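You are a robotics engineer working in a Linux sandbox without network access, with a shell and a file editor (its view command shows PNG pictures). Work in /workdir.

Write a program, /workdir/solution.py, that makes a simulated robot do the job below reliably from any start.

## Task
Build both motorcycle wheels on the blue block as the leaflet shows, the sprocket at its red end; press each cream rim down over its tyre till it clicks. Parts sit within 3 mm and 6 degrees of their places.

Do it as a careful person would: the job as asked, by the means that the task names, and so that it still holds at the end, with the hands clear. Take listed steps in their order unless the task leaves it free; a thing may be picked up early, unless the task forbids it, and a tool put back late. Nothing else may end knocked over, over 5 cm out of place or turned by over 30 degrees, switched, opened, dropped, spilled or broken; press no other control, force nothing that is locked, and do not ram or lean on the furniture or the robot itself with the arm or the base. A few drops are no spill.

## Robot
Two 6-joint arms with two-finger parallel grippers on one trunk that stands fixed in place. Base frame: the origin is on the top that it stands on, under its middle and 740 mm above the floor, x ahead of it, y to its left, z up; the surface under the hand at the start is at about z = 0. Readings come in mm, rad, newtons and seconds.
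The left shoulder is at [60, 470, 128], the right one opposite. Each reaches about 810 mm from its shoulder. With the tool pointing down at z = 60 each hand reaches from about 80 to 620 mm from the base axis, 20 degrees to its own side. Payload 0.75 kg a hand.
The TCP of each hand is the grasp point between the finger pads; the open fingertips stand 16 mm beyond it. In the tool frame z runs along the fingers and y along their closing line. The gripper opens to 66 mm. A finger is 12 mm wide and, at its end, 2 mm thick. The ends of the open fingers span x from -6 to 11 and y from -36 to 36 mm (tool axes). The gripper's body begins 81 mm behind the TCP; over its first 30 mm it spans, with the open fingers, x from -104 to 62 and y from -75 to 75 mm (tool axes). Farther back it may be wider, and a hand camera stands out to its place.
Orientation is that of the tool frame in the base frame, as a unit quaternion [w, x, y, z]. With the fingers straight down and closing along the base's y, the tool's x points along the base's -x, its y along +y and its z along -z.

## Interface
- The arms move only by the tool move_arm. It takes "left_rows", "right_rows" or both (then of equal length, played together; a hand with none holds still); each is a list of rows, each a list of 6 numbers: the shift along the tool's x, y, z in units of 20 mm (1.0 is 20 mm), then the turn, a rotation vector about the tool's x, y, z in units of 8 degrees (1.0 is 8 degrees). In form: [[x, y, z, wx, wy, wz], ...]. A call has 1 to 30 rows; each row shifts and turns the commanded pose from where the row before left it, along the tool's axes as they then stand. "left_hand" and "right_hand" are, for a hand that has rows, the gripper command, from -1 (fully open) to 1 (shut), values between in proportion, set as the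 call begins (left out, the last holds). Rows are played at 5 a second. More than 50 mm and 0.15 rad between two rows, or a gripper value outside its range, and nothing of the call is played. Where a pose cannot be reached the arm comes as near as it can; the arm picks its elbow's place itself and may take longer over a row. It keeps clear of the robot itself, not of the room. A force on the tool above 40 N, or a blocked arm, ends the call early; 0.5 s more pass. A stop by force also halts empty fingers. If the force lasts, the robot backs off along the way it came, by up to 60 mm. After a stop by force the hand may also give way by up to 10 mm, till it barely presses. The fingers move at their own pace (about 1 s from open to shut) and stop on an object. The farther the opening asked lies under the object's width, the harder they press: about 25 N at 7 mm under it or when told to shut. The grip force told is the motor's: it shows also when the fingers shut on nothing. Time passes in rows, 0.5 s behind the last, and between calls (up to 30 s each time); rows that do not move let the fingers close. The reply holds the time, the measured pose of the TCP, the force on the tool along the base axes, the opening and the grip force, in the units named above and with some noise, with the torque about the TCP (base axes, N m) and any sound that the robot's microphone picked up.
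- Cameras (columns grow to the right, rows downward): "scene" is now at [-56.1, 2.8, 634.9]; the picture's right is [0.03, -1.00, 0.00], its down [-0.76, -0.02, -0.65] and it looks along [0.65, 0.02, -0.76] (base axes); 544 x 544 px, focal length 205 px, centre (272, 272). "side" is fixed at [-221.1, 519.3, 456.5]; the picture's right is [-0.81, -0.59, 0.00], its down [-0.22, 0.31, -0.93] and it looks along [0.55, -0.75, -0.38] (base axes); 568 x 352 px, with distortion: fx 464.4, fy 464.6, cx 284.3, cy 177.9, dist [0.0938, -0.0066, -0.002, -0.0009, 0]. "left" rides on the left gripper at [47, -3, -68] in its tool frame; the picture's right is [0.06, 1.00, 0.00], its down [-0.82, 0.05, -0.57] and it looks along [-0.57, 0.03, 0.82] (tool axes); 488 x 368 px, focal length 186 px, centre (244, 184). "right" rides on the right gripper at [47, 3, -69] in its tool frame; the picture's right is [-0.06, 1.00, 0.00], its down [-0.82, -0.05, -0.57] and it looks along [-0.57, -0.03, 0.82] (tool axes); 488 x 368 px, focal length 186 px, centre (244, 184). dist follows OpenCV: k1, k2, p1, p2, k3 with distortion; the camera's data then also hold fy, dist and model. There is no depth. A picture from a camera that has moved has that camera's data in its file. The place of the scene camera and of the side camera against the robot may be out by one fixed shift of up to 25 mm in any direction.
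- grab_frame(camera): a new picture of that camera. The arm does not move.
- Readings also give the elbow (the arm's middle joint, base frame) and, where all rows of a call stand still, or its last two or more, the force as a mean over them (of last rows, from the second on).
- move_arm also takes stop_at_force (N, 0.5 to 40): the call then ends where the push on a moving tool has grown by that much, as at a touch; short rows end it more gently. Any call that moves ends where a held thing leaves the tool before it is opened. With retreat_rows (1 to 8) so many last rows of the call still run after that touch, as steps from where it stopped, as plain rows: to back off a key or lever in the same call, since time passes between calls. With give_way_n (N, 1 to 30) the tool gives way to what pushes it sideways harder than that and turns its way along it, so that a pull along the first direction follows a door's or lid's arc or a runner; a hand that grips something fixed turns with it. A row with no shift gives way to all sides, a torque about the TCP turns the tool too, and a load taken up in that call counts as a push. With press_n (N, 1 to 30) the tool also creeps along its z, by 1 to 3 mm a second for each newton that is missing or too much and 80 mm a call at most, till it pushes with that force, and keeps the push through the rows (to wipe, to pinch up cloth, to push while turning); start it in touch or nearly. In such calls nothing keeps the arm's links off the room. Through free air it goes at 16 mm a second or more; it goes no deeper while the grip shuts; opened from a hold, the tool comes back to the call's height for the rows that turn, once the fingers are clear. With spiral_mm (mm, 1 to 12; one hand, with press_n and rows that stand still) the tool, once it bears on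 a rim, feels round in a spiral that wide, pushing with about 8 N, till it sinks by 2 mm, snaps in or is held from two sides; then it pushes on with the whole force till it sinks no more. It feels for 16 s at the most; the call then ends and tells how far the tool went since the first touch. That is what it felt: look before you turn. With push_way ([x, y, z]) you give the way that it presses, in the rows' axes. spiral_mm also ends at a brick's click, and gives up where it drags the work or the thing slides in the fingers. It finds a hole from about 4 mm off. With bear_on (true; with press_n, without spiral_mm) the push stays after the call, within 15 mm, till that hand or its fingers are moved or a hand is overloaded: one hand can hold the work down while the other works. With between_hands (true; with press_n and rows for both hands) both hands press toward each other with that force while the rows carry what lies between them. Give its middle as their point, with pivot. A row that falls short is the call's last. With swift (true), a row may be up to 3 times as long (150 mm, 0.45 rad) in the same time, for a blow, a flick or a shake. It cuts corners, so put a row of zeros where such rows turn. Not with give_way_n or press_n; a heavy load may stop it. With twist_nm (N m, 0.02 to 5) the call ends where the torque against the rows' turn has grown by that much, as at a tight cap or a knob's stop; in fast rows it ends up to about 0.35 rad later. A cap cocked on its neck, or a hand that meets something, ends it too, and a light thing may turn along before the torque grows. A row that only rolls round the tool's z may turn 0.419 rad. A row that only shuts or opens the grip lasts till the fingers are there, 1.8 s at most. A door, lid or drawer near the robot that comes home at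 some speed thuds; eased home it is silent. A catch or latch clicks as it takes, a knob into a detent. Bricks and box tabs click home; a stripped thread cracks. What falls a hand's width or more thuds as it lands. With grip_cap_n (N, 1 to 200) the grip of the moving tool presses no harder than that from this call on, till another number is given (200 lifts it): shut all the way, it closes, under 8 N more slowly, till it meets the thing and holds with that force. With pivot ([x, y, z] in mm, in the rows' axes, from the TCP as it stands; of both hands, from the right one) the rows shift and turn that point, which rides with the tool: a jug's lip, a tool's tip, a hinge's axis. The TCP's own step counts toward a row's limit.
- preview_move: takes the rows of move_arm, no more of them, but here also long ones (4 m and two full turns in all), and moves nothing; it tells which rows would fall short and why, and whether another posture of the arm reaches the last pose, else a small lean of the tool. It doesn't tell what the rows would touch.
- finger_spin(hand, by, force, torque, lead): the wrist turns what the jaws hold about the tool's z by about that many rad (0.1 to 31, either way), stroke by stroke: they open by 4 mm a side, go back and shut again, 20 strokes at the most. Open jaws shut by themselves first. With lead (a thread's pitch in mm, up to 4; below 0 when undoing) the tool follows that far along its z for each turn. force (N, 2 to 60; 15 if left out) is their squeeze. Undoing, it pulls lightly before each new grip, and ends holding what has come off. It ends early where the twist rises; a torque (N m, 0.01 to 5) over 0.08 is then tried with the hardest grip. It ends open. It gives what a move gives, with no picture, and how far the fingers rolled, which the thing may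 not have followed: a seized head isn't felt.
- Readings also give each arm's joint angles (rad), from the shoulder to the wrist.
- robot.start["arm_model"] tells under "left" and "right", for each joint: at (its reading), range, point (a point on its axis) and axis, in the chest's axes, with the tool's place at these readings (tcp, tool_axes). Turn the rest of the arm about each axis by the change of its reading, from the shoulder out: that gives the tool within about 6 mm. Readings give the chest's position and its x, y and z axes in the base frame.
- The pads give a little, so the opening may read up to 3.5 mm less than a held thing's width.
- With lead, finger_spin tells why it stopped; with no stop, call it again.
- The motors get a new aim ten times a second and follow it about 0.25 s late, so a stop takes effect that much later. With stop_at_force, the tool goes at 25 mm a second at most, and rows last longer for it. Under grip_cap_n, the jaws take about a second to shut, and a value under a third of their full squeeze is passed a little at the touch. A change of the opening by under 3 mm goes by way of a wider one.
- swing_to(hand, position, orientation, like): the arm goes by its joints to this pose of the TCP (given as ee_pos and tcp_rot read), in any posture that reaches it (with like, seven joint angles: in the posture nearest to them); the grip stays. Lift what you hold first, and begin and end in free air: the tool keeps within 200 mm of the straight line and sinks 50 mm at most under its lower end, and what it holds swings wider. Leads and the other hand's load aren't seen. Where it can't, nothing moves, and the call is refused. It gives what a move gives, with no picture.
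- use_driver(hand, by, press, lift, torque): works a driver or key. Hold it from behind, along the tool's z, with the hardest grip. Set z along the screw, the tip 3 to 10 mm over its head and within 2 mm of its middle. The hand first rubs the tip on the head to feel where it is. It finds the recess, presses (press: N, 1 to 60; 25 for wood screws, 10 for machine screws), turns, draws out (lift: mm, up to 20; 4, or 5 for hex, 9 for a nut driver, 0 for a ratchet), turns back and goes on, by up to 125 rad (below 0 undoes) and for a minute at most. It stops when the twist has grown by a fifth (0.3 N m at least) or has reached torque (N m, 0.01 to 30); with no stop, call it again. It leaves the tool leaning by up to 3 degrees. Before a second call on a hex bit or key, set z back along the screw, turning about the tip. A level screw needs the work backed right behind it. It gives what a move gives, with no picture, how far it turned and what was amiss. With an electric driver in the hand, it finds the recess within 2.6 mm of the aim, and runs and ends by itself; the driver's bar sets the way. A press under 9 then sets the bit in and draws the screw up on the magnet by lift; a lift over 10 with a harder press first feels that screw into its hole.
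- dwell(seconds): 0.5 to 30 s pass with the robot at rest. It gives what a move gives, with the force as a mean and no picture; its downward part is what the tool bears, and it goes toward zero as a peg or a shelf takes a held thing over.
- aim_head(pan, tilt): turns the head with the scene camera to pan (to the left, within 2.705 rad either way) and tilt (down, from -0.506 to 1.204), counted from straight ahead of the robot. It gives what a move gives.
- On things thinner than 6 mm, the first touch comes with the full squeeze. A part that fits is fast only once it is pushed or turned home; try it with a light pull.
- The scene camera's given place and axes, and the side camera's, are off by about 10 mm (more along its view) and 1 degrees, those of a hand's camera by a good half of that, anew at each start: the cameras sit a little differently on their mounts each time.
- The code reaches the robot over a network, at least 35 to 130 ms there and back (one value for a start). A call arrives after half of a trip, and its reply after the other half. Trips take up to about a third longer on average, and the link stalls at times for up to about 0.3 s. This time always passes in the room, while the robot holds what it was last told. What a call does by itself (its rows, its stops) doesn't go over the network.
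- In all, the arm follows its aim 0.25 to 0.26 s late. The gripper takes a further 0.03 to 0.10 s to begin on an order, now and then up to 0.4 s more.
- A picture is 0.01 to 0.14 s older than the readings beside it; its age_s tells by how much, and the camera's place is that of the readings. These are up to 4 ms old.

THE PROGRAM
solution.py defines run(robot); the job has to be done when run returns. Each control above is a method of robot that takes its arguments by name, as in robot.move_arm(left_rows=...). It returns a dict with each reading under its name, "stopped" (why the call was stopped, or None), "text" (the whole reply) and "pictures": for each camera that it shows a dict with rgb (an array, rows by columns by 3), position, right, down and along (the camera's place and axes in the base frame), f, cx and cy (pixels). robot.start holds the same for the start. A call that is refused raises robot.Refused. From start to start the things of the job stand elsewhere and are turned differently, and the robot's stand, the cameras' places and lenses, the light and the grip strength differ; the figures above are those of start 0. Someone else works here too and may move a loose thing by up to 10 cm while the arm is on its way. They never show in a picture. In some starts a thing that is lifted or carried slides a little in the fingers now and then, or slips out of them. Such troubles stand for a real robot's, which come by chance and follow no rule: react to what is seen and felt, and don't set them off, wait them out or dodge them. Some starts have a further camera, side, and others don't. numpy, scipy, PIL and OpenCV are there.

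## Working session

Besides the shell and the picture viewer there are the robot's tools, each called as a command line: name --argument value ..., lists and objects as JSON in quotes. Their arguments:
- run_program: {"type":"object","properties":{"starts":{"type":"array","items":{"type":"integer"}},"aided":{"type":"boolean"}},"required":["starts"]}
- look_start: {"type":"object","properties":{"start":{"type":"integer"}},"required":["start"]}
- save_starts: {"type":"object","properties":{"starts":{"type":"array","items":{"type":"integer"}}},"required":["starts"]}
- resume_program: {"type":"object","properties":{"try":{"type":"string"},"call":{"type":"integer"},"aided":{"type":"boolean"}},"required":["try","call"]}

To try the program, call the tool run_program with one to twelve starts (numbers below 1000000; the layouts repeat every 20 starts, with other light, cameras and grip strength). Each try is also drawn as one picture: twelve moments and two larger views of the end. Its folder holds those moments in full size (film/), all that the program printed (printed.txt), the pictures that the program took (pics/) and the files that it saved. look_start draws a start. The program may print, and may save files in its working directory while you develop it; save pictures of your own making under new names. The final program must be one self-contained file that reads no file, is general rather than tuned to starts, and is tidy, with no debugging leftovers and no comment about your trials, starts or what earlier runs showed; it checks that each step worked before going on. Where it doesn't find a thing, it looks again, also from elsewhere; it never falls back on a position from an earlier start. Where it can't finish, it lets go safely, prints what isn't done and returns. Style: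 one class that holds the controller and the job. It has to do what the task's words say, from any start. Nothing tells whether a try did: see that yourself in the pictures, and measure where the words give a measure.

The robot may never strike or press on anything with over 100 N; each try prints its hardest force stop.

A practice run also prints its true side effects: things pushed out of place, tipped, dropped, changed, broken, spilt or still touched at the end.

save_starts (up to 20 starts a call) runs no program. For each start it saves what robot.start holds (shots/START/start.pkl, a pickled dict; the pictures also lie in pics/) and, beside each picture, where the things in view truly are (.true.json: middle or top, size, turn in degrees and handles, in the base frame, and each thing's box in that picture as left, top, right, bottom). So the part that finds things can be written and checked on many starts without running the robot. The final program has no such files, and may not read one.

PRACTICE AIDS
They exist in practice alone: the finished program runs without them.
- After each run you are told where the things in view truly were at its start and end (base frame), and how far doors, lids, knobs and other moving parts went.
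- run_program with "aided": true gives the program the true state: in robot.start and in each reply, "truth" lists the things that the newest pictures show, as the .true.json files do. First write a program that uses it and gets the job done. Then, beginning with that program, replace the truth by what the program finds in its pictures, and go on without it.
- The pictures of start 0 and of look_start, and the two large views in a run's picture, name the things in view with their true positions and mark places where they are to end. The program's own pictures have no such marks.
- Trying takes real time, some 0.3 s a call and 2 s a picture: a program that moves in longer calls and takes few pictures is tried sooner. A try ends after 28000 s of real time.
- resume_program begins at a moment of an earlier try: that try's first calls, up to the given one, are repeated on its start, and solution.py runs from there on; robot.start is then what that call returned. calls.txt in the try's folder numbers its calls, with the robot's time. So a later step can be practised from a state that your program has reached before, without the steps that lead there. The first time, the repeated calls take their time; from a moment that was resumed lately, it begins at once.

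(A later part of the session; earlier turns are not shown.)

```bash
cd /workdir && cat src/p1_head.py src/p2_geom.py
```

```text
"""Builds two motorcycle wheels on the pins of the blue block.

Lengths are in mm and poses are 4 x 4 matrices. The job is laid out in the board frame: its
origin is on the table under the middle of the green board, x away from the robot, y to the left.
The printed grid of the board tells where a hand camera truly is; the fingers and the parts are
measured against that camera by fitting their edges.
"""
from functools import cache
from types import SimpleNamespace as Record

import cv2
import numpy as np
from scipy import ndimage
from scipy.spatial.transform import Rotation

UP = np.array([0.0, 0.0, 1.0])

# The board, what is fixed on it, and the block (in its own frame, which has the table's height).
MAT_Z = 11.0
BOARD_HALF = (130.0, 220.0)
RAILS = ((-37, -170), (-7, -170), (59, -164), (89, -164))
RAIL_HALF, HOLDER_Z, STUD_Z = (3.0, 33.0), 18.0, 24.0
PEGS = ((-90, -108, 6), (-90, 116, 6), (-12, 166, 9), (70, 160, 9), (-72, -30, 9), (-72, 38, 9))
BLOCK_AT, BLOCK_HALF, BLOCK_FOOT, BLOCK_Z = (30.0, 0.0), (35.3, 87.4), 13.0, 29.2
STRIPE_Y = (-85.0, -78.9)
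PINS = {"front": 44.0, "rear": -44.0}
PIN_Z = 57.0

# The robot. Joint values are listed from the waist to the wrist.
HANDS = {"left": 1, "right": -1}
JOINTS = [0, 1, 3, 4, 5, 6]
PLAY = np.array([2.8, 20.0, 6.5, 2.3, 3.2, 2.5]) * 1e-3     # half of the friction's dead band
SCATTER = np.array([0.8, 1.2, 2.0, 2.2, 2.7, 2.5]) * 1e-3   # of the place where a joint comes to rest
STIFFNESS = np.array([100, 110, 230, 30, 40, 10]) * 1e3     # N mm / rad
OPEN = 66.0
TIP = np.array([2.8, 0.0, 16.6])                            # between the fingertips, tool frame
TRAVEL_Z = 85.0                                             # of the fingertips


# For each part: the width that is gripped, the opening before that, and the fingertips' height on it.
GRIPS = {"drum": (23.4, 35, 2.8), "sprocket": (19.8, 31, 3.8), "core": (42, 53, 4.0),
         "tyre": (62, OPEN, 2.8), "rim": (12.5, 23, 9.8)}
# The parts in the leaflet's order, each with the height of its underside when it is home.
SEATS = {"drum": BLOCK_Z, "sprocket": BLOCK_Z, "core": 38.2, "tyre": 40.2, "rim": 49.2}
WHEELS = {"front": ("drum", "core", "tyre", "rim"), "rear": ("sprocket", "core", "tyre", "rim")}
ATTEMPTS = 12  # for one step
# Where the left hand looks from, first and if that was not enough; the right one mirrors it.
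SURVEY = ((-20, 160), (80, 160), (-125, 160))
WIDE_SURVEY = ((-70, 60), (40, 60), (110, 240), (90, 350), (0, 280), (-30, 380), (-110, 280), (-170, 120))

# ---------------------------------------------------------------------------------- geometry

def rot(vector):
    return cv2.Rodrigues(np.array(vector, float))[0]


def rotvec(matrix):
    return Rotation.from_matrix(matrix).as_rotvec()


def make_pose(position=(0, 0, 0), rotation=np.eye(3)):
    pose = np.eye(4)
    pose[:3, :3], pose[:3, 3] = rotation, position
    return pose


def level_pose(x, y, heading):
    return make_pose([x, y, 0], rot([0, 0, heading]))


def inverse(pose):
    return make_pose(-pose[:3, 3] @ pose[:3, :3], pose[:3, :3].T)


def apply(pose, points):
    return np.asarray(points, float) @ pose[:3, :3].T + pose[:3, 3]


def shifted(pose, shift):
    return make_pose(pose[:3, 3] + shift, pose[:3, :3])


def difference(pose, other):
    """The shift and the turn that lead from other to pose."""
    return np.r_[pose[:3, 3] - other[:3, 3], rotvec(pose[:3, :3] @ other[:3, :3].T)]


def unit(vectors):
    return vectors / (np.linalg.norm(vectors, axis=-1, keepdims=True) + 1e-12)


def turn_onto(start, end):
    """The shortest rotation that takes one unit vector to another."""
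    axis = np.cross(start, end)
    return rot(unit(axis) * np.arctan2(np.linalg.norm(axis), start @ end))


def tilt_of(pose):
    """Degrees between the pose's z axis and the vertical."""
    return np.degrees(np.arccos(min(1.0, abs(pose[2, 2]))))


def pointing_down(yaw):
    """A tool rotation with the fingers down and the camera looking toward that heading."""
    return rot([0, 0, yaw]) @ np.diag([-1.0, 1.0, -1.0])


def tool_at(tip, rotation):
    return make_pose(np.asarray(tip, float) - rotation @ TIP, rotation)


def carrying(rotation, held, place):
    """The tool's pose, turned about as given, that has the held part level and at the place."""
    rotation = turn_onto(rotation @ held[:3, 2], UP) @ rotation
    return make_pose(place - rotation @ held[:3, 3], rotation)


def rows_between(pose, other):
    """The rows of move_arm that lead from one pose of the tool to the other."""
    step = inverse(pose) @ other
    shift, turn = step[:3, 3], rotvec(step[:3, :3])
    count = int(max(np.linalg.norm(shift) / 48, np.linalg.norm(turn) / 0.14)) + 1
    return [(np.r_[shift @ rot(turn * i / count) / 20, np.degrees(turn) / 8] / count).tolist() for i in range(count)]


def forward(chain, angles):
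    """The tool's pose and its Jacobian (shift, then turn) at these joint angles."""
    link, axes, points = np.eye(4), [], []
    for axis, point, angle in zip(chain.axes, chain.points, angles - chain.zero):
        axes.append(link[:3, :3] @ axis)
        points.append(apply(link, point))
        turn = rot(axis * angle)
        link = link @ make_pose(point - turn @ point, turn)
    tool = link @ chain.tool
    return tool, np.vstack([np.cross(axes, tool[:3, 3] - np.array(points)).T, np.transpose(axes)])


def backward(chain, pose, angles):
    """The joint angles nearest to the given ones that reach the pose, or None."""
    scale = np.array([1, 1, 1, 200, 200, 200])
    for _ in range(25):
        tool, jacobian = forward(chain, angles)
        error, jacobian = difference(pose, tool) * scale, jacobian * scale[:, None]
        if np.abs(error).max() < 0.005:
            return angles
        step = np.linalg.solve(jacobian.T @ jacobian + np.eye(6), jacobian.T @ error)
        angles = angles + step * min(1.0, 0.5 / np.abs(step).max())
    return None


# ---------------------------------------------------------------------------------- pictures

def make_view(picture, camera, mat_colour=None):
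    """A picture with its camera's pose and its colours measured against those of the mat."""
    rgb = picture["rgb"].astype(np.float32)
    logs = np.log(cv2.GaussianBlur(rgb, (0, 0), 0.7) + 6)
    tones = np.dstack([logs[..., 1] - logs[..., 0], logs[..., 2] - logs[..., 1], logs[..., 1]])
    green = (tones[..., 0] - tones[..., 1] > 0.45) & (tones[..., 0] > 0.2) & (logs[..., 1] > 3.6)
    if green.sum() > 4000 or (mat_colour is None and green.sum() > 200):
        mat_colour = np.median(tones[green], axis=0)
    if mat_colour is None:
        mat_colour = np.array([0.55, -0.25, 4.6], np.float32)
    cyan, blue, light = np.moveaxis(tones - mat_colour, 2, 0)
    masks = {"mat": (np.abs(cyan) < 0.27) & (np.abs(blue) < 0.17) & (light > -1.3),
             "blue": (blue > 0.28) & (cyan > -0.5) & (light > -1.3),
             "red": (cyan < -1.0) & (blue > 0.1),
             "wood": (cyan < -0.4) & (cyan > -1.0) & (blue < 0.05) & (light > -1.1)}
    masks["block"] = masks["blue"] | masks["red"]
    masks["part"] = (np.clip((blue - 0.04 * light + 0.03) / 0.09, 0, 1) * np.clip((-0.17 - cyan) / 0.14, 0, 1)
                     * (cyan > -0.7) * np.clip((0.38 - blue) / 0.08, 0, 1))
    masks["ground"], masks["any"] = 1 - masks["part"], np.ones_like(light)
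    return Record(rgb=rgb, grey=np.log(rgb @ np.float32([0.5, 1, 0.5]) + 12), camera=camera,
                  focal=picture["f"], centre=np.array([picture["cx"], picture["cy"]]),
                  cyan=cyan, blue=blue, light=light, mat_colour=mat_colour,
                  masks={name: mask.astype(np.float32) for name, mask in masks.items()},
                  free=np.ones(rgb.shape[:2], np.float32))


def given_camera(picture):
    axes = np.transpose([picture["right"], picture["down"], picture["along"]])
    return make_pose(picture["position"], Rotation.from_matrix(axes).as_matrix())


def project(view, points):
    local = (points - view.camera[:3, 3]) @ view.camera[:3, :3]
    return local[..., :2] / np.maximum(local[..., 2:], 1.0) * view.focal + view.centre


def pixel_rates(view, points):
    """How the picture of each point moves with it: pixels per mm, n x 2 x 3."""
    axes = view.camera[:3, :3]
    local = (points - view.camera[:3, 3]) @ axes
    depth = np.maximum(local[:, 2:], 1.0)
    rows = [axes[:, i] - local[:, i:i + 1] / depth * axes[:, 2] for i in (0, 1)]
    return np.stack(rows, 1) * (view.focal / depth)[:, :, None]


def sample(image, pixels):
    """The image between its pixels; zero outside of it."""
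    shape = pixels.shape[:-1]
    flat = np.zeros((int(np.prod(shape)) // 1024 * 1024 + 1024, 2), np.float32)
    flat[:np.prod(shape)] = pixels.reshape(-1, 2) - 0.5
    values = cv2.remap(image, flat.reshape(-1, 1024, 2), None, cv2.INTER_LINEAR)
    return values.reshape(len(flat), -1)[:np.prod(shape)].reshape(shape + image.shape[2:])


def plane_points(xs, ys, z):
    return np.stack(np.broadcast_arrays(xs[:, None], ys[None, :], float(z)), -1)


def picture_edges(view, pose, points, tangents, outward):
    """Model edges in the picture: pixels, outward normals and pixels per mm across them."""
    world = apply(pose, points)
    rates, pixels = pixel_rates(view, world), project(view, world)
    along = unit(np.einsum("nij,nj->ni", rates, np.broadcast_to(tangents, points.shape) @ pose[:3, :3].T))
    normals = np.c_[along[:, 1], -along[:, 0]]
    across = np.einsum("ni,nij,nj->n", normals, rates, np.broadcast_to(outward, points.shape) @ pose[:3, :3].T)
    height, width = view.grey.shape
    seen = ((pixels > 3) & (pixels < [width - 3, height - 3])).all(1) & (sample(view.free, pixels) > 0.9)
    seen &= (world - view.camera[:3, 3]) @ view.camera[:3, 2] > 20
    return Record(points=points[seen], pixels=pixels[seen], scale=np.abs(across[seen]), seen=seen,
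                  normals=(normals * np.where(across < 0, -1, 1)[:, None])[seen])


def across_edges(edges, offsets):
    return edges.pixels[:, None] + offsets[None, :, None] * edges.normals[:, None]


def peaks(score, allowed):
    """For each row: the place (between columns) and height of its best allowed peak."""
    left, middle, right = score[:, :-2], score[:, 1:-1], score[:, 2:]
    worth = np.where((middle >= left) & (middle >= right), middle * allowed[..., 1:-1], 0)
    rows, best = np.arange(len(score)), worth.argmax(1)
    left, middle, right = left[rows, best], middle[rows, best], right[rows, best]
    fraction = 0.5 * (left - right) / np.minimum(left - 2 * middle + right, -1e-9)
    return best + 1 + np.clip(fraction, -0.5, 0.5), worth[rows, best]


def matches(edges, offsets, good, noise):
    """Rows of: model point, normal, the pixel where the edge was found, its noise in pixels."""
    found = edges.pixels + offsets[:, None] * edges.normals
    return np.c_[edges.points, edges.normals, found, np.broadcast_to(noise, offsets.shape)][good]


def find_steps(view, edges, inside, outside, reach, noise):
    """Looks across the edges for a sharp change from one kind of pixel to another."""
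    offsets = np.arange(-reach - 3, reach + 3.1, 0.5)
    pixels = across_edges(edges, offsets)
    slope = ndimage.gaussian_filter1d(sample(view.rgb, pixels), 1.5, axis=1, order=1)
    slope = np.linalg.norm(slope, axis=2)[:, 5:-5]
    inner, outer = sample(inside, pixels), sample(outside, pixels) * sample(view.free, pixels)
    fits = (inner[:, :-10] + inner[:, 2:-8]) * (outer[:, 10:] + outer[:, 8:-2]) / 4
    offsets = offsets[5:-5]
    prefer = fits * (1 - 0.4 * np.abs(offsets) / (reach + 1)) * (fits > 0.3) * (slope > 1.2)
    place, worth = peaks(slope, prefer / np.sqrt(slope + 1e-6))
    return matches(edges, offsets[0] + place * 0.5, worth > 0, noise)


def fit_pose(views, expected, pivot, spread, stages, start=None):
    """Fits a thing's pose to its edges in the views.

    Each stage is (finder, reach in pixels). spread is how far the pose may be from the expected
    one, as a shift of the pivot and a turn about it: a covariance or six standard deviations.
    """
    prior = np.linalg.inv(spread if np.ndim(spread) == 2 else np.diag(np.square(spread)))
    lever = make_pose(apply(inverse(expected), pivot))
    pose = expected if start is None else start
    for finder, reach in stages:
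        found = [finder(view, pose, reach) for view in views]
        noise = np.vstack(found)[:, 7]
        for _ in range(3):
            about, errors, rows = pose @ lever, [], []
            for view, edges in zip(views, found):
                world, normals = apply(pose, edges[:, :3]), edges[:, 3:5]
                pull = np.einsum("ni,nij->nj", normals, pixel_rates(view, world))
                errors.append(((edges[:, 5:7] - project(view, world)) * normals).sum(1))
                rows.append(np.c_[pull, np.cross(world - about[:3, 3], pull)])
            errors, rows = np.concatenate(errors), np.vstack(rows)
            weights = 1 / (1 + (errors / np.maximum(0.5 * reach, noise)) ** 2) ** 2 / noise ** 2
            information = rows.T @ (rows * weights[:, None])
            step = np.linalg.solve(information + prior, rows.T @ (weights * errors)
                                   + prior @ difference(expected @ lever, about))
            pose = make_pose(about[:3, 3] + step[:3], rot(step[3:]) @ about[:3, :3]) @ inverse(lever)
    return Record(pose=pose, information=information, errors=errors, noise=noise)


# ---------------------------------------------------------------------------------- the board

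def box_sides(half, z, step):
    """Points, tangent and outward direction for the four sides of a level rectangle."""
    for axis in (0, 1):
        for sign in (1, -1):
            outward, tangent = np.eye(3)[axis] * sign, np.eye(3)[1 - axis]
            along = np.arange(4 - half[1 - axis], half[1 - axis] - 3, step)
            yield outward * half[axis] + UP * z + along[:, None] * tangent, tangent, outward


def find_block_edges(view, pose, reach):
    """The block's outline against the mat, and both edges of its red stripe."""
    masks, found, noise = view.masks, [], max(1.0, reach / 2)
    eye = apply(inverse(pose), view.camera[:3, 3])
    for points, tangent, outward in box_sides(BLOCK_HALF, BLOCK_Z, 3):
        slant = (eye - points[0]) @ outward / eye[2]
        if 0 < slant < 0.2 or (slant < -0.5 and outward[1] < 0):
            continue
        if slant > 0:
            points[:, 2] = BLOCK_FOOT
        edges = picture_edges(view, pose, points, tangent, outward)
        found.append(find_steps(view, edges, masks["block"], masks["mat"], reach, noise))
    points = plane_points(np.arange(-30, 31, 2.0), np.array(STRIPE_Y[1:]), BLOCK_Z)[:, 0]
    edges = picture_edges(view, pose, points, [1, 0, 0], [0, 1, 0])
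    if (edges.scale > 0.7).any():
        found.append(find_steps(view, edges, masks["red"], masks["blue"], reach, noise))
    return np.vstack(found)


def find_mat_edges(view, pose, reach):
    return np.vstack([find_steps(view, picture_edges(view, pose, *side), view.masks["mat"],
                                 view.masks["wood"], reach, max(3.0, reach / 2))
                      for side in box_sides(BOARD_HALF, MAT_Z, 6)])


def find_grid_lines(view, pose, reach):
    """The pale lines that cross the mat every 10 mm."""
    found, offsets = [], np.arange(-12, 13) * 0.5
    for axis in (0, 1):
        ticks = [np.arange(-half + margin, half - margin + 1, 10.0)
                 for half, margin in zip(BOARD_HALF, (10, 15) if axis == 0 else (15, 10))]
        points, tangent = plane_points(*ticks, MAT_Z).reshape(-1, 3), np.eye(3)[1 - axis]
        edges = picture_edges(view, pose, points, tangent, np.eye(3)[axis])
        stretch = edges.points[:, None] + np.linspace(-3, 3, 5)[:, None] * tangent
        pixels = project(view, apply(pose, stretch))[:, :, None] + offsets[:, None] * edges.normals[:, None, None]
        on_mat = sample(view.masks["mat"], pixels).mean((1, 2)) > 0.95
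        grey = ndimage.gaussian_filter1d(sample(view.grey, pixels).mean(1), 1.2, axis=1)
        ridge = grey[:, 4:-4] - 0.5 * (grey[:, :-8] + grey[:, 8:])
        place, height = peaks(ridge, np.abs(offsets[4:-4]) <= np.minimum(reach, 4.5 * edges.scale)[:, None])
        found.append(matches(edges, offsets[4] + place * 0.5, on_mat & (height > 0.008) & (edges.scale > 0.65), 0.6))
    return np.vstack(found)


def mat_fits(view, pose):
    """Whether the mat ends where it should; its grid alone would fit every 10 mm."""
    for points, _, outward in box_sides(BOARD_HALF, MAT_Z, 6):
        for colour, beyond in (("mat", 6), ("wood", -6)):
            pixels = project(view, apply(pose, points + outward * beyond))
            near = np.linalg.norm(points - view.camera[:3, 3], axis=1) < 2.2 * view.camera[2, 3]
            wrong = sample(view.masks[colour], pixels)[near & (sample(view.free, pixels) > 0.9)]
            if len(wrong) > 12 and wrong.mean() > 0.7:
                return False
    return True


def locate_box(view, colour, half, z, turns):
    """x, y and heading of a level rectangle of that colour, or None. It is tried at the turns (degrees)."""
    step = 4.0
    xs, ys, near = np.arange(-400, 800, step), np.arange(-700, 700, step), np.arange(-70, 71) * step
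    grid = plane_points(xs, ys, z)
    pixels = project(view, grid)
    seen = sample(view.free, pixels) * (unit(view.camera[:3, 3] - grid)[..., 2] > 0.3)
    evidence = seen * (sample(view.masks[colour], pixels) - 0.3)
    best = (0.2, None)
    for heading in np.radians(turns):
        beyond = (np.abs(plane_points(near, near, 0) @ rot([0, 0, heading]))[..., :2] - half).max(-1)
        shape = ((beyond < 0) * 2.0 - (beyond < half[0] / 4)) / (beyond < 0).sum()
        score = cv2.filter2D(evidence, -1, shape, borderType=cv2.BORDER_CONSTANT)
        i, j = np.unravel_index(score.argmax(), score.shape)
        if score[i, j] > best[0]:
            best = (score[i, j], np.array([xs[i], ys[j], heading]))
    return best[1]


# ---------------------------------------------------------------------------------- the fingers

def finger_corners(opening, side, back):
    """The four corners of a finger's section that far behind its tip, in the tool frame."""
    near = np.array([7.49, 0.0, 16.8]) + back * np.array([0.196, 0.0, -1.0])
    far = np.array([-1.84, -0.16, 16.5]) + back * np.array([-0.372, 0.105, -1.0])
    thick = np.array([0.0, 2.5 + 0.45 * back, 0.0])
    return (np.array([near + thick, near, far, far + thick]) + [0, opening / 2, 0]) * [1, side, 1]


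def find_finger_edges(view, pose, reach):
    found, dark = [], (view.rgb[..., 1] < 52).astype(np.float32)
    for side in (1, -1):
        tip, root = finger_corners(OPEN, side, 0), finger_corners(OPEN, side, 25)
        for start, end, outward, count in ((tip[0], root[0], [1, 0, 0], 14), (tip[1], tip[2], [0, -side, 0], 5),
                                           (tip[2], root[2], [-1, -side, 0], 14)):
            points = start + np.linspace(0.2, 0.8 if count == 5 else 1, count)[:, None] * (end - start)
            edges = picture_edges(view, pose, points, end - start, outward)
            found.append(find_steps(view, edges, dark, 1 - dark, reach, max(0.5, reach / 4)))
    return np.vstack(found)


def mask_fingers(view, tool, opening):
    """Marks what the fingers hide as not free."""
    for side in (1, -1):
        corners = np.vstack([finger_corners(opening, side, back) for back in (0, 75)])
        hull = cv2.convexHull(np.round(project(view, apply(tool, corners)) - 0.5).astype(np.int32))
        cv2.fillConvexPoly(view.free, hull, 0)
    view.free = cv2.erode(view.free, np.ones((3, 3), np.uint8))
```

```bash
cd /workdir && cat src/p3_parts.py src/p3b_room.py
```

```text
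# ---------------------------------------------------------------------------------- the parts

# A part's frame lies in the middle of its underside. Its edges are loops: a convex section as a
# list of (radius, height), and whether the body lies within (1) or around (-1) the loop.
# "outline" parts it from the background; "steps" show only on the side that faces the camera.
# "face" is a circle on its top, with the range of its lightness and blueness against the mat.
# "rough" is how far teeth or tread stand out of the outline.
SHAPES = {
    "drum": Record(radius=11.8, rough=0, hole=0, height=9.0, face=(7.5, 9), light=(-0.5, 2), blue=(0.05, 0.3),
                   outline=[([(11.6, 0.3), (11.9, 8.4)], 1)], details=[([(3.5, 9)], -1)], steps=[]),
    "sprocket": Record(radius=15.0, rough=0.7, hole=0, height=8.7, face=(6.5, 8.7), light=(-1.4, 0.25), blue=(0.05, 0.25),
                       outline=[([(14.3, 0.4), (14.4, 1.7), (9.8, 8.8)], 1)], details=[([(2.9, 8.7)], -1)],
                       steps=[([(9.85, 8.5)], 1), ([(10.05, 2.05)], 1)]),
    "core": Record(radius=23.6, rough=0, hole=16, height=10.6, face=(19.3, 10.5), light=(-0.6, 0.8), blue=(0.125, 0.3),
                   outline=[([(23.6, 1.4), (20.6, 10.3)], 1), ([(17.7, 10.6)], -1)],
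                   details=[([(6.25, 10.6)], 1), ([(2.65, 10.7)], -1)], steps=[([(21, 9.25)], 1)]),
    "tyre": Record(radius=31.0, rough=0, hole=21, height=12.4, face=(25.5, 12.4), light=(-3, -0.1), blue=(0.05, 0.35),
                   outline=[([(28.05, 0.45), (30.35, 3.2), (31, 6.5), (30.1, 9.7), (28, 11.7)], 1),
                            ([(21.5, 0.2), (21.5, 12.4)], -1)], details=[], steps=[]),
    "rim": Record(radius=23.8, rough=0, hole=16, height=13.4, face=(20.7, 5.1), light=(-0.2, 2), blue=(0, 0.135),
                  outline=[([(23.8, 5.15)], 1), ([(17.65, 5.1)], -1)],
                  details=[([(6.25, 13.4)], 1), ([(2.65, 13.45)], -1)], steps=[])}
LOOSE = [8, 8, 8, 0.3, 0.3, 0.3]


def circle(count):
    angles = np.arange(count) * 2 * np.pi / count
    return np.c_[np.cos(angles), np.sin(angles), np.zeros(count)]


def round_edges(view, pose, section, side, facing_only=False):
    """The outer (side 1) or inner (-1) outline of a body turned from a convex section."""
    section = np.array(section, float)
    radial = circle(int(10 + 2.5 * section[0, 0]))
    sight = apply(inverse(pose), view.camera[:3, 3]) - radial * section[0, 0] - UP * section[0, 1]
    facing = side * np.c_[sight[:, 2], -(sight * radial).sum(1)]
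    if facing_only:
        shows = -facing[:, 1] > 0.2 * facing[:, 0]
        radial, facing = radial[shows], facing[shows]
    chosen = section[(facing @ section.T).argmax(1)]
    return picture_edges(view, pose, radial * chosen[:, :1] + UP * chosen[:, 1:], np.cross(UP, radial), side * radial)


def part_edges(view, pose, kind, reach=0):
    """The loops that are worth looking for when they may be that many pixels off."""
    shape = SHAPES[kind]
    loops = shape.outline + shape.details + [(*loop, True) for loop in shape.steps]
    if reach >= 3:
        loops = shape.outline[:1] if reach > 4 and shape.details else shape.outline
    return [round_edges(view, pose, *loop) for loop in loops]


def edge_finder(kind):
    """From afar only changes of colour count as a part's edges; from near, any sharp change does."""
    def finder(view, pose, reach):
        outside, found = view.masks["any" if reach < 3 else "ground"], []
        slack = max(0, SHAPES[kind].rough * view.focal / nearness(view, pose) - 0.5)
        for edges in part_edges(view, pose, kind, reach):
            found.append(find_steps(view, edges, view.masks["part"], outside, reach + slack, max(0.6, reach / 4) + slack))
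            slack = 0
        return np.vstack(found)
    return finder


def agreement(view, pose, kind):
    """The share of a part's visible edges that are found in place, and the share that is visible."""
    seen = np.concatenate([edges.seen for edges in part_edges(view, pose, kind)])
    return len(edge_finder(kind)(view, pose, 0.9)) / max(seen.sum(), 1), seen.mean()


def score_of(views, pose, kind):
    shares = np.array([agreement(view, pose, kind) for view in views])
    return shares[:, 0] @ shares[:, 1] / max(shares[:, 1].sum(), 0.6)


def middle(pose):
    return apply(pose, UP * 6)


def nearness(view, pose):
    return np.linalg.norm(view.camera[:3, 3] - pose[:3, 3])


def aside(view, pose, place):
    """How far a place is from the line of sight to a part."""
    return np.linalg.norm(np.cross(unit(middle(pose) - view.camera[:3, 3]), place - middle(pose)))


def fit_part(views, kind, expected, spread, reaches=(8, 5, 3, 2.5, 1.5, 1.5), start=None):
    finder = edge_finder(kind)
    return fit_pose(views, expected, middle(expected), spread, [(finder, reach) for reach in reaches], start).pose


def ground_at(place):
    return MAT_Z if (np.abs(place[:2]) < BOARD_HALF).all() else 0.0


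def has_colour(view, pose, kind):
    """Whether the view has the part's colour on its face."""
    shape = SHAPES[kind]
    pixels = project(view, apply(pose, circle(24) * shape.face[0] + UP * shape.face[1]))
    pixels = pixels[sample(view.free, pixels) > 0.9]
    if len(pixels) < 10:
        return False
    light, blue = np.median(sample(view.light, pixels)), np.median(sample(view.blue, pixels))
    return (shape.light[0] < light < shape.light[1] and shape.blue[0] < blue - 0.06 * light < shape.blue[1]
            and sample(view.masks["part"], pixels).mean() > (0.65 if shape.hole else 0.9))


def stands_out(view, pose, kind):
    """Whether the view shows the part from above, with another colour around it."""
    edges, large = round_edges(view, pose, *SHAPES[kind].outline[0]), SHAPES[kind].hole
    around = sample(view.masks["ground"], edges.pixels + edges.normals * (2 + 2 * edges.scale[:, None]))
    return (edges.seen.mean() >= (0.5 if large else 0.8) and around.mean() > (0.5 if large else 0.75)
            and unit(view.camera[:3, 3] - pose[:3, 3]) @ pose[:3, 2] > (0.45 if large else 0.6))


def best_fit(views, kind, place):
    """Fits a part that is seen toward that place, from several tilts. Gives its pose and its score."""
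    sight = place - views[0].camera[:3, 3]
    best, ground = (None, -1.0), ground_at(place)
    for lean in [np.zeros(3), *circle(6) * 0.33]:
        centre = place + sight * (ground + (11 if lean.any() else 6) - place[2]) / sight[2]
        start = make_pose(centre, rot(lean)) @ make_pose(-UP * 6)
        pose = fit_part(views, kind, make_pose(centre - UP * 6), LOOSE, start=start)
        score = score_of(views, pose, kind)
        if score > best[1] + 0.01 and tilt_of(pose) < 42 and -4 < middle(pose)[2] < 65:
            best = (pose, score)
        if best[1] > 0.95:
            break
    return best


def make_part(kind, pose, score, view):
    return Record(name=object(), kind=kind, pose=pose, score=score, views=[view], failures=[])


def find_parts(view):
    """The parts that a view shows, each with its kind, pose and score."""
    step, found = 2.0, []
    grid = plane_points(np.arange(-350, 230, step), np.arange(-460, 460, step), 17)
    pixels, sight = project(view, grid), view.camera[:3, 3] - grid
    seen = sample(view.free, pixels) * (unit(sight)[..., 2] > 0.55) * (sight @ view.camera[:3, 2] < -20)
    coloured = sample(view.masks["part"], pixels) * seen
    radii = np.linalg.norm(plane_points(np.arange(-22, 23) * step, np.arange(-22, 23) * step, 0), axis=2)

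    def share(zone):
        total, visible = (cv2.filter2D(image, -1, zone / zone.sum()) for image in (coloured, seen))
        return total / np.maximum(visible, 0.5)

    for kind, shape in SHAPES.items():
        score = share((radii > shape.hole) & (radii < shape.radius + 1)) - share(np.abs(radii - shape.radius - 8) < 4)
        if shape.hole:
            score -= 0.4 * share((radii < shape.hole - 3) & (radii > 7))
        score = cv2.GaussianBlur(score, (0, 0), 1)
        for place in grid[(score == ndimage.maximum_filter(score, 11)) & (score > (0.22 if shape.hole else 0.55))]:
            pose, worth = best_fit([view], kind, place)
            if worth > 0.62 and has_colour(view, pose, kind) and stands_out(view, pose, kind):
                found.append(make_part(kind, pose, worth, view))
    return distinct(found)


def distinct(parts):
    """Of parts that claim the same place, the best one."""
    kept = []
    for part in sorted(parts, key=lambda part: -part.score - 0.01 * SHAPES[part.kind].radius):
        if all(aside(part.views[0], part.pose, middle(other.pose)) > 20 for other in kept):
            kept.append(part)
    return kept


def near_fit(view, kind, expected, spread):
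    """The pose and score of a part that is about where it is expected."""
    poses = [fit_part([view], kind, expected, spread, reaches) for reaches in ((2.5, 2, 1.5, 1.5), (5, 3, 2.5, 1.5, 1.5))]
    return max(((pose, score_of([view], pose, kind)) for pose in poses), key=lambda fit: fit[1])


def joint_fit(views, kind, start):
    """The pose near the start that suits all the views, and its score."""
    pose = fit_part(views, kind, make_pose(middle(start) - UP * 6), LOOSE, (3, 2.5, 1.5, 1.5), start)
    return pose, score_of(views, pose, kind)


def with_view(part, view):
    return [old for old in part.views[-4:] if old.tracked and view.tracked] + [view]


def refine(part, view, seen):
    """Adds a view to what is known of a part; older views count only while they agree with it."""
    views, alone = with_view(part, view), score_of([view], seen, part.kind)
    pose, score = max((joint_fit(views, part.kind, start) for start in (seen, part.pose)), key=lambda fit: fit[1])
    if min(score, score_of([view], pose, part.kind)) > 0.75 * alone and aside(view, seen, middle(pose)) < nearness(view, seen) / 130:
        part.pose, part.views = pose, views
    elif aside(view, seen, middle(part.pose)) > 5 or nearness(view, seen) < max(150, 0.8 * nearness(views[0], seen)):
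        part.pose, part.views = seen, [view]
    part.score = max(part.score, alone)


def is_gone(part, view):
    """Whether the view shows the part's place well, and the part is not there."""
    sight = view.camera[:3, 3] - part.pose[:3, 3]
    return (np.linalg.norm(sight) < 280 and unit(sight)[2] > 0.7 and agreement(view, part.pose, part.kind)[1] > 0.9
            and best_fit([view], part.kind, middle(part.pose))[1] < 0.55)


# ---------------------------------------------------------------------------------- free room

def solid(pose, top, half=(0, 0), radius=0.0):
    """All that lies under a level rectangle, which is widened by the radius."""
    return Record(into=inverse(pose), top=top, half=half, radius=radius)


def part_solid(part):
    return solid(part.pose, SHAPES[part.kind].height, radius=SHAPES[part.kind].radius)


def gaps(points, solids):
    """Each point's distance from the nearest solid."""
    nearest = np.inf
    for thing in solids:
        local = apply(thing.into, points)
        aside = np.linalg.norm(np.maximum(np.abs(local[..., :2]) - thing.half, 0), axis=-1) - thing.radius
        nearest = np.minimum(nearest, np.maximum(aside, local[..., 2] - thing.top))
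    return nearest


@cache
def gripper_points(opening):
    """Points on the fingers, the camera and the gripper's body, and the room that each one needs."""
    points = []
    for back in (0, 3, 6, 10, 15, 21, 28, 36, 45, 55, 66, 80):
        for side in (1, -1):
            corners = finger_corners(opening, side, back)
            for share in np.linspace(0, 1, 2 + back // 20, endpoint=False):
                points.append(corners + share * (np.roll(corners, 1, axis=0) - corners))
    points.append(plane_points(np.linspace(25, 75, 5), np.linspace(-25, 25, 5), -52).reshape(-1, 3))
    body = plane_points(np.linspace(-104, 62, 12), np.linspace(-75, 75, 11), -81)
    points += [body.reshape(-1, 3), np.vstack([body[0], body[-1], body[:, 0], body[:, -1]]) - UP * 40]
    points = np.vstack(points)
    return points, 1.0 + 0.08 * (TIP[2] - points[:, 2])


def room(tool, opening, solids):
    """How much more room than it needs the gripper has at that pose."""
    points, needed = gripper_points(opening)
    return (gaps(apply(tool, points), solids) - needed).min()
```

```bash
cd /workdir && cat src/p4_ctrl.py
```

```text
# ---------------------------------------------------------------------------------- the robot

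class WheelBuilder:
    """Controls both arms and does the job."""

    def __init__(self, robot):
        self.robot = robot
        self.reading = robot.start
        self.block, self.block_doubt = make_pose([*BLOCK_AT, 0]), np.diag([0.3, 0.3, 0.003]) ** 2
        self.parts = []
        self.stacks = {pin: [] for pin in PINS}
        self.clicks, self.clicked = 0, set()
        self.arms = {hand: self.make_arm(hand, 3 + 18 * i) for i, hand in enumerate(HANDS)}
        # What the filter estimates: the board's x, y and heading in the base frame, then for each
        # arm its joints' offsets, their sag, an offset of the tool and offsets that hold only nearby.
        sag = [-0.0105, 0.005, 0.0105]
        self.state = np.r_[0, 0, 0, 2 * ([0] * 6 + sag + [0] * 9)]
        self.covariance = np.diag(np.r_[30, 30, 0.05, 2 * ([0.02] * 3 + [0.035] * 3 + [0.005] * 3
                                                           + [1.0] * 3 + [0] * 6)] ** 2)

    def make_arm(self, hand, first):
        model, chest = self.reading["arm_model"][hand], np.array(self.reading["chest position"])
        axes = Rotation.from_matrix(np.transpose(model["tool_axes"])).as_matrix()
        chain = Record(zero=np.array(model["at"])[JOINTS], limits=np.array(model["range"])[JOINTS],
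                       points=np.array(model["point"])[JOINTS] + chest, axes=unit(np.array(model["axis"])[JOINTS]),
                       tool=make_pose(model["tcp"] + chest, axes))
        arm = Record(name=hand, side=HANDS[hand], chain=chain, first=first, mat_colour=None,
                     parked=False, load=None, held=None)
        self.read_angles(arm)
        arm.command = arm.angles
        arm.mount = inverse(forward(chain, arm.angles)[0]) @ given_camera(self.reading["pictures"][hand])
        return arm

    # ------------------------------------------------------------------ where the hands are

    def read_angles(self, arm):
        """The motors' angles, made finer by the tool's reading."""
        angles = np.array(self.reading[arm.name + "_joint angles"])[JOINTS]
        w, x, y, z = self.reading[arm.name + "_tcp_rot"]
        read = make_pose(self.reading[arm.name + "_ee_pos"], Rotation.from_quat([x, y, z, w]).as_matrix())
        tool, jacobian = forward(arm.chain, angles)
        weights = 1 / np.array([0.05] * 3 + [7e-4] * 3)
        rows = np.vstack([jacobian * weights[:, None], np.eye(6) / 6e-4])
        arm.angles = angles + np.linalg.lstsq(rows, np.r_[difference(read, tool) * weights, [0] * 6], rcond=None)[0]

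    def board_pose(self, state=None):
        return level_pose(*(self.state if state is None else state)[:3])

    def joint_errors(self, arm, angles, state):
        own = state[arm.first:arm.first + 18]
        errors = own[:6] + own[12:]
        errors[[1, 2, 4]] += own[6:9] * forward(arm.chain, angles)[1][2, [1, 2, 4]] / 500
        return errors

    def tool_pose(self, arm, angles=None, state=None):
        """Where the tool truly is at these motor angles, in the board frame."""
        angles = arm.angles if angles is None else angles
        state = self.state if state is None else state
        tool = forward(arm.chain, angles + self.joint_errors(arm, angles, state))[0]
        return inverse(self.board_pose(state)) @ tool @ make_pose(state[arm.first + 9:arm.first + 12])

    def angles_for(self, arm, pose, near=None):
        """The motor angles that put the tool at a pose of the board frame, or None."""
        pose = self.board_pose() @ pose @ make_pose(-self.state[arm.first + 9:arm.first + 12])
        if np.linalg.norm((pose[:3, 3] - pose[:3, 2] * 180 - arm.chain.points[0])[:2]) > 640:
            return None
        angles = backward(arm.chain, pose, self.posture_for(arm, pose) if near is None else near)
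        if angles is None:
            return None
        angles = angles - self.joint_errors(arm, angles - self.joint_errors(arm, angles, self.state), self.state)
        if near is None:
            angles[5] = (angles[5] + np.pi) % (2 * np.pi) - np.pi
        inside = (angles > arm.chain.limits[:, 0] + 0.08).all() and (angles < arm.chain.limits[:, 1] - 0.08).all()
        return angles if inside and angles[2] > 0.25 else None

    def posture_for(self, arm, pose):
        """Rough joint angles, with the elbow up, from which a pose of the base frame is sought."""
        chain = arm.chain
        headings = [np.arctan2(*(p[:3, 3] - chain.points[0])[1::-1]) for p in (pose, chain.tool)]
        angles = np.array([chain.zero[0] + (headings[0] - headings[1]) * chain.axes[0, 2], 0.4, 1.4, 0, 1.3, 0])
        tool, jacobian = forward(chain, angles)
        angles[5] = difference(pose, tool)[3:] @ jacobian[3:, 5]
        return angles

    def tip(self, arm):
        return apply(self.tool_pose(arm), TIP)

    def width(self, arm):
        return self.reading[arm.name + "_grip_width"]

    # ------------------------------------------------------------------ moving

    def play(self, arm, path, rest=1, touching=False, **options):
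        """Commands the joint angles of the path, row by row. False if the call was stopped.

        The command cannot be read, so it is inferred from how the joints follow it.
        """
        before, previous, rows = arm.angles, forward(arm.chain, arm.command)[0], []
        for angles in path:
            pose = forward(arm.chain, angles)[0]
            rows += rows_between(previous, pose)
            previous = pose
        rows += [[0.0] * 6] * rest
        for first in range(0, len(rows), 30):
            self.reading = self.robot.move_arm(**{arm.name + "_rows": rows[first:first + 30]}, **options)
            self.clicks += any(sound in str(self.reading.get("heard")) for sound in ("snap", "click"))
            if self.reading["stopped"]:
                break
        for other in self.arms.values():
            self.read_angles(other)
        arm.parked = False
        if self.reading["stopped"]:
            arm.command = arm.angles
            return False
        lead, moved = (path[-1] if len(path) else arm.command) - arm.angles, arm.angles - before
        if not touching:
            likely = np.where(np.abs(moved) > 0.0012 + 0.06 * PLAY, np.sign(moved) * PLAY,
                              np.clip(lead, -PLAY - SCATTER, PLAY + SCATTER))
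            lead += (likely - lead) * (1.0 if np.abs(likely - lead).max() > 0.03 else 0.65)
        arm.command = arm.angles + lead
        return True

    def route(self, arm, pose, speed=30.0, begin=None):
        """The joint angles along a straight line to the pose, or None if it is out of reach."""
        goal = self.angles_for(arm, pose)
        if goal is None:
            return None
        begin = arm.angles if begin is None else begin
        start, path = self.tool_pose(arm, begin), []
        count = int(max(np.linalg.norm(pose[:3, 3] - start[:3, 3]) / speed, np.abs(goal - begin).sum() / 0.2,
                        np.abs(goal - begin).max() / 0.11, np.linalg.norm(difference(pose, start)[3:]) / 0.11)) + 1
        for share in np.arange(1, count + 1) / count:
            angles = begin + (goal - begin) * share
            on_line = make_pose(start[:3, 3] + (pose[:3, 3] - start[:3, 3]) * share, self.tool_pose(arm, angles)[:3, :3])
            straight = self.angles_for(arm, on_line, angles)
            path.append(angles if straight is None else straight)

    def follow(self, arm, path):
        """Moves through the joint angles, each joint led by its dead band. False if it was stopped."""
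        if path is None:
            return False
        ways = np.clip(np.diff(path, axis=0, prepend=[arm.angles]) / 0.002, -1, 1)
        path = path + ways * PLAY * 0.9
        if np.abs(path[0] - arm.command).max() > 0.03:
            path = np.vstack([arm.angles + ways[0] * PLAY * 0.9, path])
        return self.play(arm, path, rest=2)

    def travel(self, arm, pose, speed=30.0):
        return self.follow(arm, self.route(arm, pose, speed))

    def jacobian(self, arm, point):
        """How a point of the tool frame moves with the joints, in the board frame."""
        jacobian = np.kron(np.eye(2), self.board_pose()[:3, :3].T) @ forward(arm.chain, arm.angles)[1]
        jacobian[:3] += np.cross(jacobian[3:].T, self.tool_pose(arm)[:3, :3] @ point).T
        return jacobian

    def nudge(self, arm, pose, point=TIP, push=None):
        """One small step that brings a point of the tool frame to where it is in the pose.

        Joints that would add more scatter than they gain are left alone. With push, the point
        also bears down with so many newtons.
        """
        jacobian, weights = self.jacobian(arm, point), np.array([1, 1, 0.5, 30, 30, 15])
        rows, error = jacobian * weights[:, None], self.miss(arm, pose, point) * weights
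        lead = np.clip(arm.command - arm.angles, -PLAY, PLAY)
        best = (np.inf, None)
        for choice in range(64):
            used = (choice >> np.arange(6)) & 1 > 0
            step = np.zeros(6)
            step[used] = np.linalg.solve(rows[:, used].T @ rows[:, used] + 100 * np.eye(used.sum()), rows[:, used].T @ error)
            crossing = np.abs(np.sign(step) * PLAY - lead) * used
            doubt = np.linalg.norm(rows, axis=0) * (0.08 * crossing + 0.5 * SCATTER * used)
            cost = np.sum((error - rows @ step) ** 2) + np.sum(doubt ** 2)
            if cost < best[0]:
                best = (cost, step)
        step = best[1]
        lead = np.where(step != 0, np.sign(step) * PLAY, 0.7 * lead) - (push or 0) * jacobian[2] / STIFFNESS
        return self.play(arm, [arm.angles + step + lead], touching=push is not None)

    def miss(self, arm, pose, point=TIP):
        return difference(pose @ make_pose(point), self.tool_pose(arm) @ make_pose(point))

    def settle(self, arm, pose, within, point=TIP, height=1.2, tries=12):
        """Nudges until the point is that near to its place sideways and in height."""
        for count in range(tries):
            miss, patience = self.miss(arm, pose, point), 1 + max(0, count - 4) * 0.1
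            if np.hypot(*miss[:2]) < within * patience and abs(miss[2]) < height * patience and np.linalg.norm(miss[3:]) < 0.025:
                return True
            if not self.nudge(arm, pose, point):
                return False
        return np.linalg.norm(self.miss(arm, pose, point)[:3]) < 2 * (within + height)

    def lower(self, arm, pose, point, force):
        """Feels its way down to the pose with at most that force. Gives the height that is left."""
        push = 0.0
        for _ in range(30):
            left = -self.miss(arm, pose, point)[2]
            if left < 0.6 or push > force:
                break
            step = min(left, 2.5)
            if not self.nudge(arm, shifted(pose, UP * (left - step)), point, push):
                break
            gain = left + self.miss(arm, pose, point)[2]
            push = max(0.0, push + (force / 4 if gain < 0.3 * step else 0.4 * (step - gain) - 0.3))
        return -self.miss(arm, pose, point)[2]

    def set_opening(self, arm, opening, rows=6):
        self.play(arm, [], rest=rows, touching=True, **{arm.name + "_hand": float(np.clip(1 - 2 * opening / OPEN, -1, 1))})

    def rise(self, arm, height=TRAVEL_Z):
        lack = height - self.tip(arm)[2]
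        return lack < 4 or self.travel(arm, shifted(self.tool_pose(arm), UP * lack))

    def go_over(self, arm, pose):
        """Goes to a pose at the height of travel or over it, round what stands tall in the way."""
        if not self.rise(arm):
            return False
        pose = shifted(pose, UP * max(0, TRAVEL_Z - apply(pose, TIP)[2]))
        path, tall = self.route(arm, pose), self.tall_things()
        if path is not None and min(room(self.tool_pose(arm, angles), OPEN, tall) for angles in path) < -3:
            middle_way = apply(inverse(self.board_pose()), [230, arm.side * 170, TRAVEL_Z + 15])
            if not all(self.travel(arm, tool_at(middle_way, turned[:3, :3])) for turned in (self.tool_pose(arm), pose)):
                return False
            path = self.route(arm, pose)
        return self.follow(arm, path)

    def park(self, arm):
        if not arm.parked:
            self.go_over(arm, inverse(self.board_pose()) @ tool_at([250, arm.side * 400, 210], pointing_down(0)))
            arm.parked = True

    def take_over(self, arm):
        """Clears the other arm out of this one's way."""
        for other in self.arms.values():
            if other is not arm:
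                self.park(other)

    # ------------------------------------------------------------------ looking

    def find_board(self):
        """Finds the board roughly with the scene camera."""
        for aim in (None, (0.0, 1.0), (0.5, 0.9), (-0.5, 0.9)):
            if aim:
                self.robot.aim_head(pan=aim[0], tilt=aim[1])
            picture = self.robot.grab_frame(camera="scene")["pictures"]["scene"]
            place = locate_box(make_view(picture, given_camera(picture)), "mat", BOARD_HALF, MAT_Z, range(-30, 31, 2))
            if place is not None:
                self.state[:3] = place
                self.forget(slice(0, 3), [25, 25, 0.04])
                return True
        return False

    def forget(self, states, spread):
        self.covariance[states, :] = self.covariance[:, states] = 0
        self.covariance[states, states] = np.diag(np.square(spread))

    def calibrate_camera(self, arm, pictures):
        """Finds how the camera sits on the hand from the open fingers, which all pictures share."""
        brightest = dict(pictures[0], rgb=np.max([picture["rgb"] for picture in pictures], axis=0))
        fit = fit_pose([make_view(brightest, arm.mount)], np.eye(4), arm.mount[:3, 3], [5] * 3 + [0.006] * 3,
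                       [(find_finger_edges, reach) for reach in (30, 20, 10, 5, 3, 2, 2)])
        if (np.abs(fit.errors) < 0.7).sum() < 45:
            return False
        arm.mount = inverse(fit.pose) @ arm.mount
        return True

    def look(self, arm, loaded=False):
        return self.place_view(arm, self.robot.grab_frame(camera=arm.name)["pictures"][arm.name], arm.angles, loaded)

    def place_view(self, arm, picture, angles, loaded=False):
        """Places a hand's picture against the board and learns the arm's errors from it."""
        def camera(state):
            return self.tool_pose(arm, angles, state) @ arm.mount

        def find_outlines(view, pose, reach):
            block = find_block_edges(view, pose @ self.block, reach)
            block[:, :3], block[:, 7] = apply(self.block, block[:, :3]), np.maximum(block[:, 7], 3)
            return np.vstack([find_mat_edges(view, pose, reach), block])

        def find_all(view, pose, reach):
            return np.vstack([find_mat_edges(view, pose, 4), find_grid_lines(view, pose, reach)])

        nearby = slice(arm.first + 12, arm.first + 18)
        self.forget(nearby, np.array([1.5, 1.5, 2, 5, 3, 2]) * (4e-3 if loaded else 1e-3))
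        self.covariance[:3, :3] += np.diag([0.5, 0.5, 0.002]) ** 2
        expected = camera(self.state)
        view = make_view(picture, expected, arm.mat_colour)
        arm.mat_colour = view.mat_colour
        mask_fingers(view, expected @ inverse(arm.mount), self.width(arm))
        rates = np.zeros((6, len(self.state)))
        for i in (0, 1, 2, *range(arm.first, arm.first + 18)):
            rates[:, i] = difference(camera(self.state + 1e-4 * np.eye(len(self.state))[i]), expected) / 1e-4
        spread = rates @ self.covariance @ rates.T
        searches = [(40, 30, 20, 12, 7, 4)] if np.trace(spread[:3, :3]) > (100 if loaded else 25) else [(), (16, 8, 4)]
        for reaches in searches:
            fit = fit_pose([view], np.eye(4), expected[:3, 3], spread + np.diag([3] * 3 + [0.01] * 3) ** 2,
                           [(find_outlines, reach) for reach in reaches] + [(find_all, reach) for reach in (3.5, 2.5, 1.5, 1.5)])
            lines = np.abs(fit.errors[fit.noise < 1])
            view.tracked = (lines < 0.5).sum() > max(40, 0.75 * len(lines)) and mat_fits(view, fit.pose)
            if view.tracked or not reaches and (lines < 0.5).sum() > 0.75 * len(lines) and mat_fits(view, fit.pose):
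                break
        if view.tracked:
            seen, before = inverse(fit.pose) @ expected, self.state.copy()
            before[nearby] = 0
            gain = self.covariance @ rates.T @ np.linalg.inv(spread + np.linalg.inv(fit.information + 1e-6 * np.eye(6)))
            for _ in range(3):
                self.state = before + gain @ (difference(seen, camera(self.state)) + rates @ (self.state - before))
            self.covariance -= gain @ rates @ self.covariance
            self.covariance = (self.covariance + self.covariance.T) / 2
        view.camera = camera(self.state)
        view.tool = view.camera @ inverse(arm.mount)
        view.shows_block = view.tracked and self.track_block(view)
        return view

    def track_block(self, view):
        """Follows the block, which lies loose on the mat. False if the view doesn't show it well."""
        def fit_from(pose):
            fit = fit_pose([view], pose, pose[:3, 3], [4, 4, 0.01, 1e-4, 1e-4, 0.05],
                           [(find_block_edges, reach) for reach in (12, 6, 3, 1.5, 1.5)])
            pixels = project(view, apply(fit.pose, plane_points(np.linspace(-31, 31, 9), np.linspace(-83, 83, 21), BLOCK_Z)))
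            bare = sample(view.masks["mat"] * view.free, pixels).sum() / max(sample(view.free, pixels).sum(), 1)
            return fit, (np.abs(fit.errors) < 0.8).sum() * (bare < 0.04)

        free, (fit, matched) = [0, 1, 5], fit_from(self.block)
        if matched < 28:
            heading = np.degrees(rotvec(self.block[:3, :3])[2])
            place = locate_box(view, "block", BLOCK_HALF, BLOCK_Z - 4, heading + np.arange(-60, 61, 5))
            if place is not None:
                fit, matched = fit_from(level_pose(*place))
        change = difference(fit.pose, self.block)[free]
        noise = 4 * np.linalg.inv(fit.information[np.ix_(free, free)] + np.diag([0.01, 0.01, 10])) + np.diag([0.4, 0.4, 0.004]) ** 2
        moved = change @ np.linalg.solve(self.block_doubt + noise, change) > 14
        if matched < (60 if moved else 28):
            return False
        if moved:
            self.block_doubt = self.block_doubt + 9 * np.outer(change, change) + np.diag([1, 1, 0.01]) ** 2
        gain = self.block_doubt @ np.linalg.inv(self.block_doubt + noise)
        x, y, turn = gain @ change
        self.block = make_pose(self.block[:3, 3] + [x, y, 0], rot([0, 0, turn]) @ self.block[:3, :3])
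        self.block_doubt = self.block_doubt - gain @ self.block_doubt
        return max(noise[0, 0], noise[1, 1]) < 9

    def survey_poses(self, arm, places, height=175):
        """Poses from which a hand's camera sees what lies around these places of its side."""
        shoulder = apply(inverse(self.board_pose()), arm.chain.points[0])
        for x, y in places:
            pose = tool_at([x, arm.side * y, height], rot([0, 0.17, 0]) @ pointing_down(0))
            for _ in range(10):
                angles = self.angles_for(arm, pose)
                if angles is not None and angles[2] > 0.5:
                    if room(pose, OPEN, self.tall_things()) > 0:
                        yield pose
                    break
                pose = shifted(pose, unit(shoulder - pose[:3, 3]) * 15)

    def first_survey(self, arm):
        """Takes the pictures that calibrate the arm and returns them as views."""
        self.set_opening(arm, OPEN, 2)
        shots = []
        for pose in self.survey_poses(arm, SURVEY):
            if self.go_over(arm, pose):
                shots.append((self.robot.grab_frame(camera=arm.name)["pictures"][arm.name], arm.angles))
        if not shots or not self.calibrate_camera(arm, [picture for picture, _ in shots]):
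            return []
        return [self.place_view(arm, *shot) for shot in shots]
```

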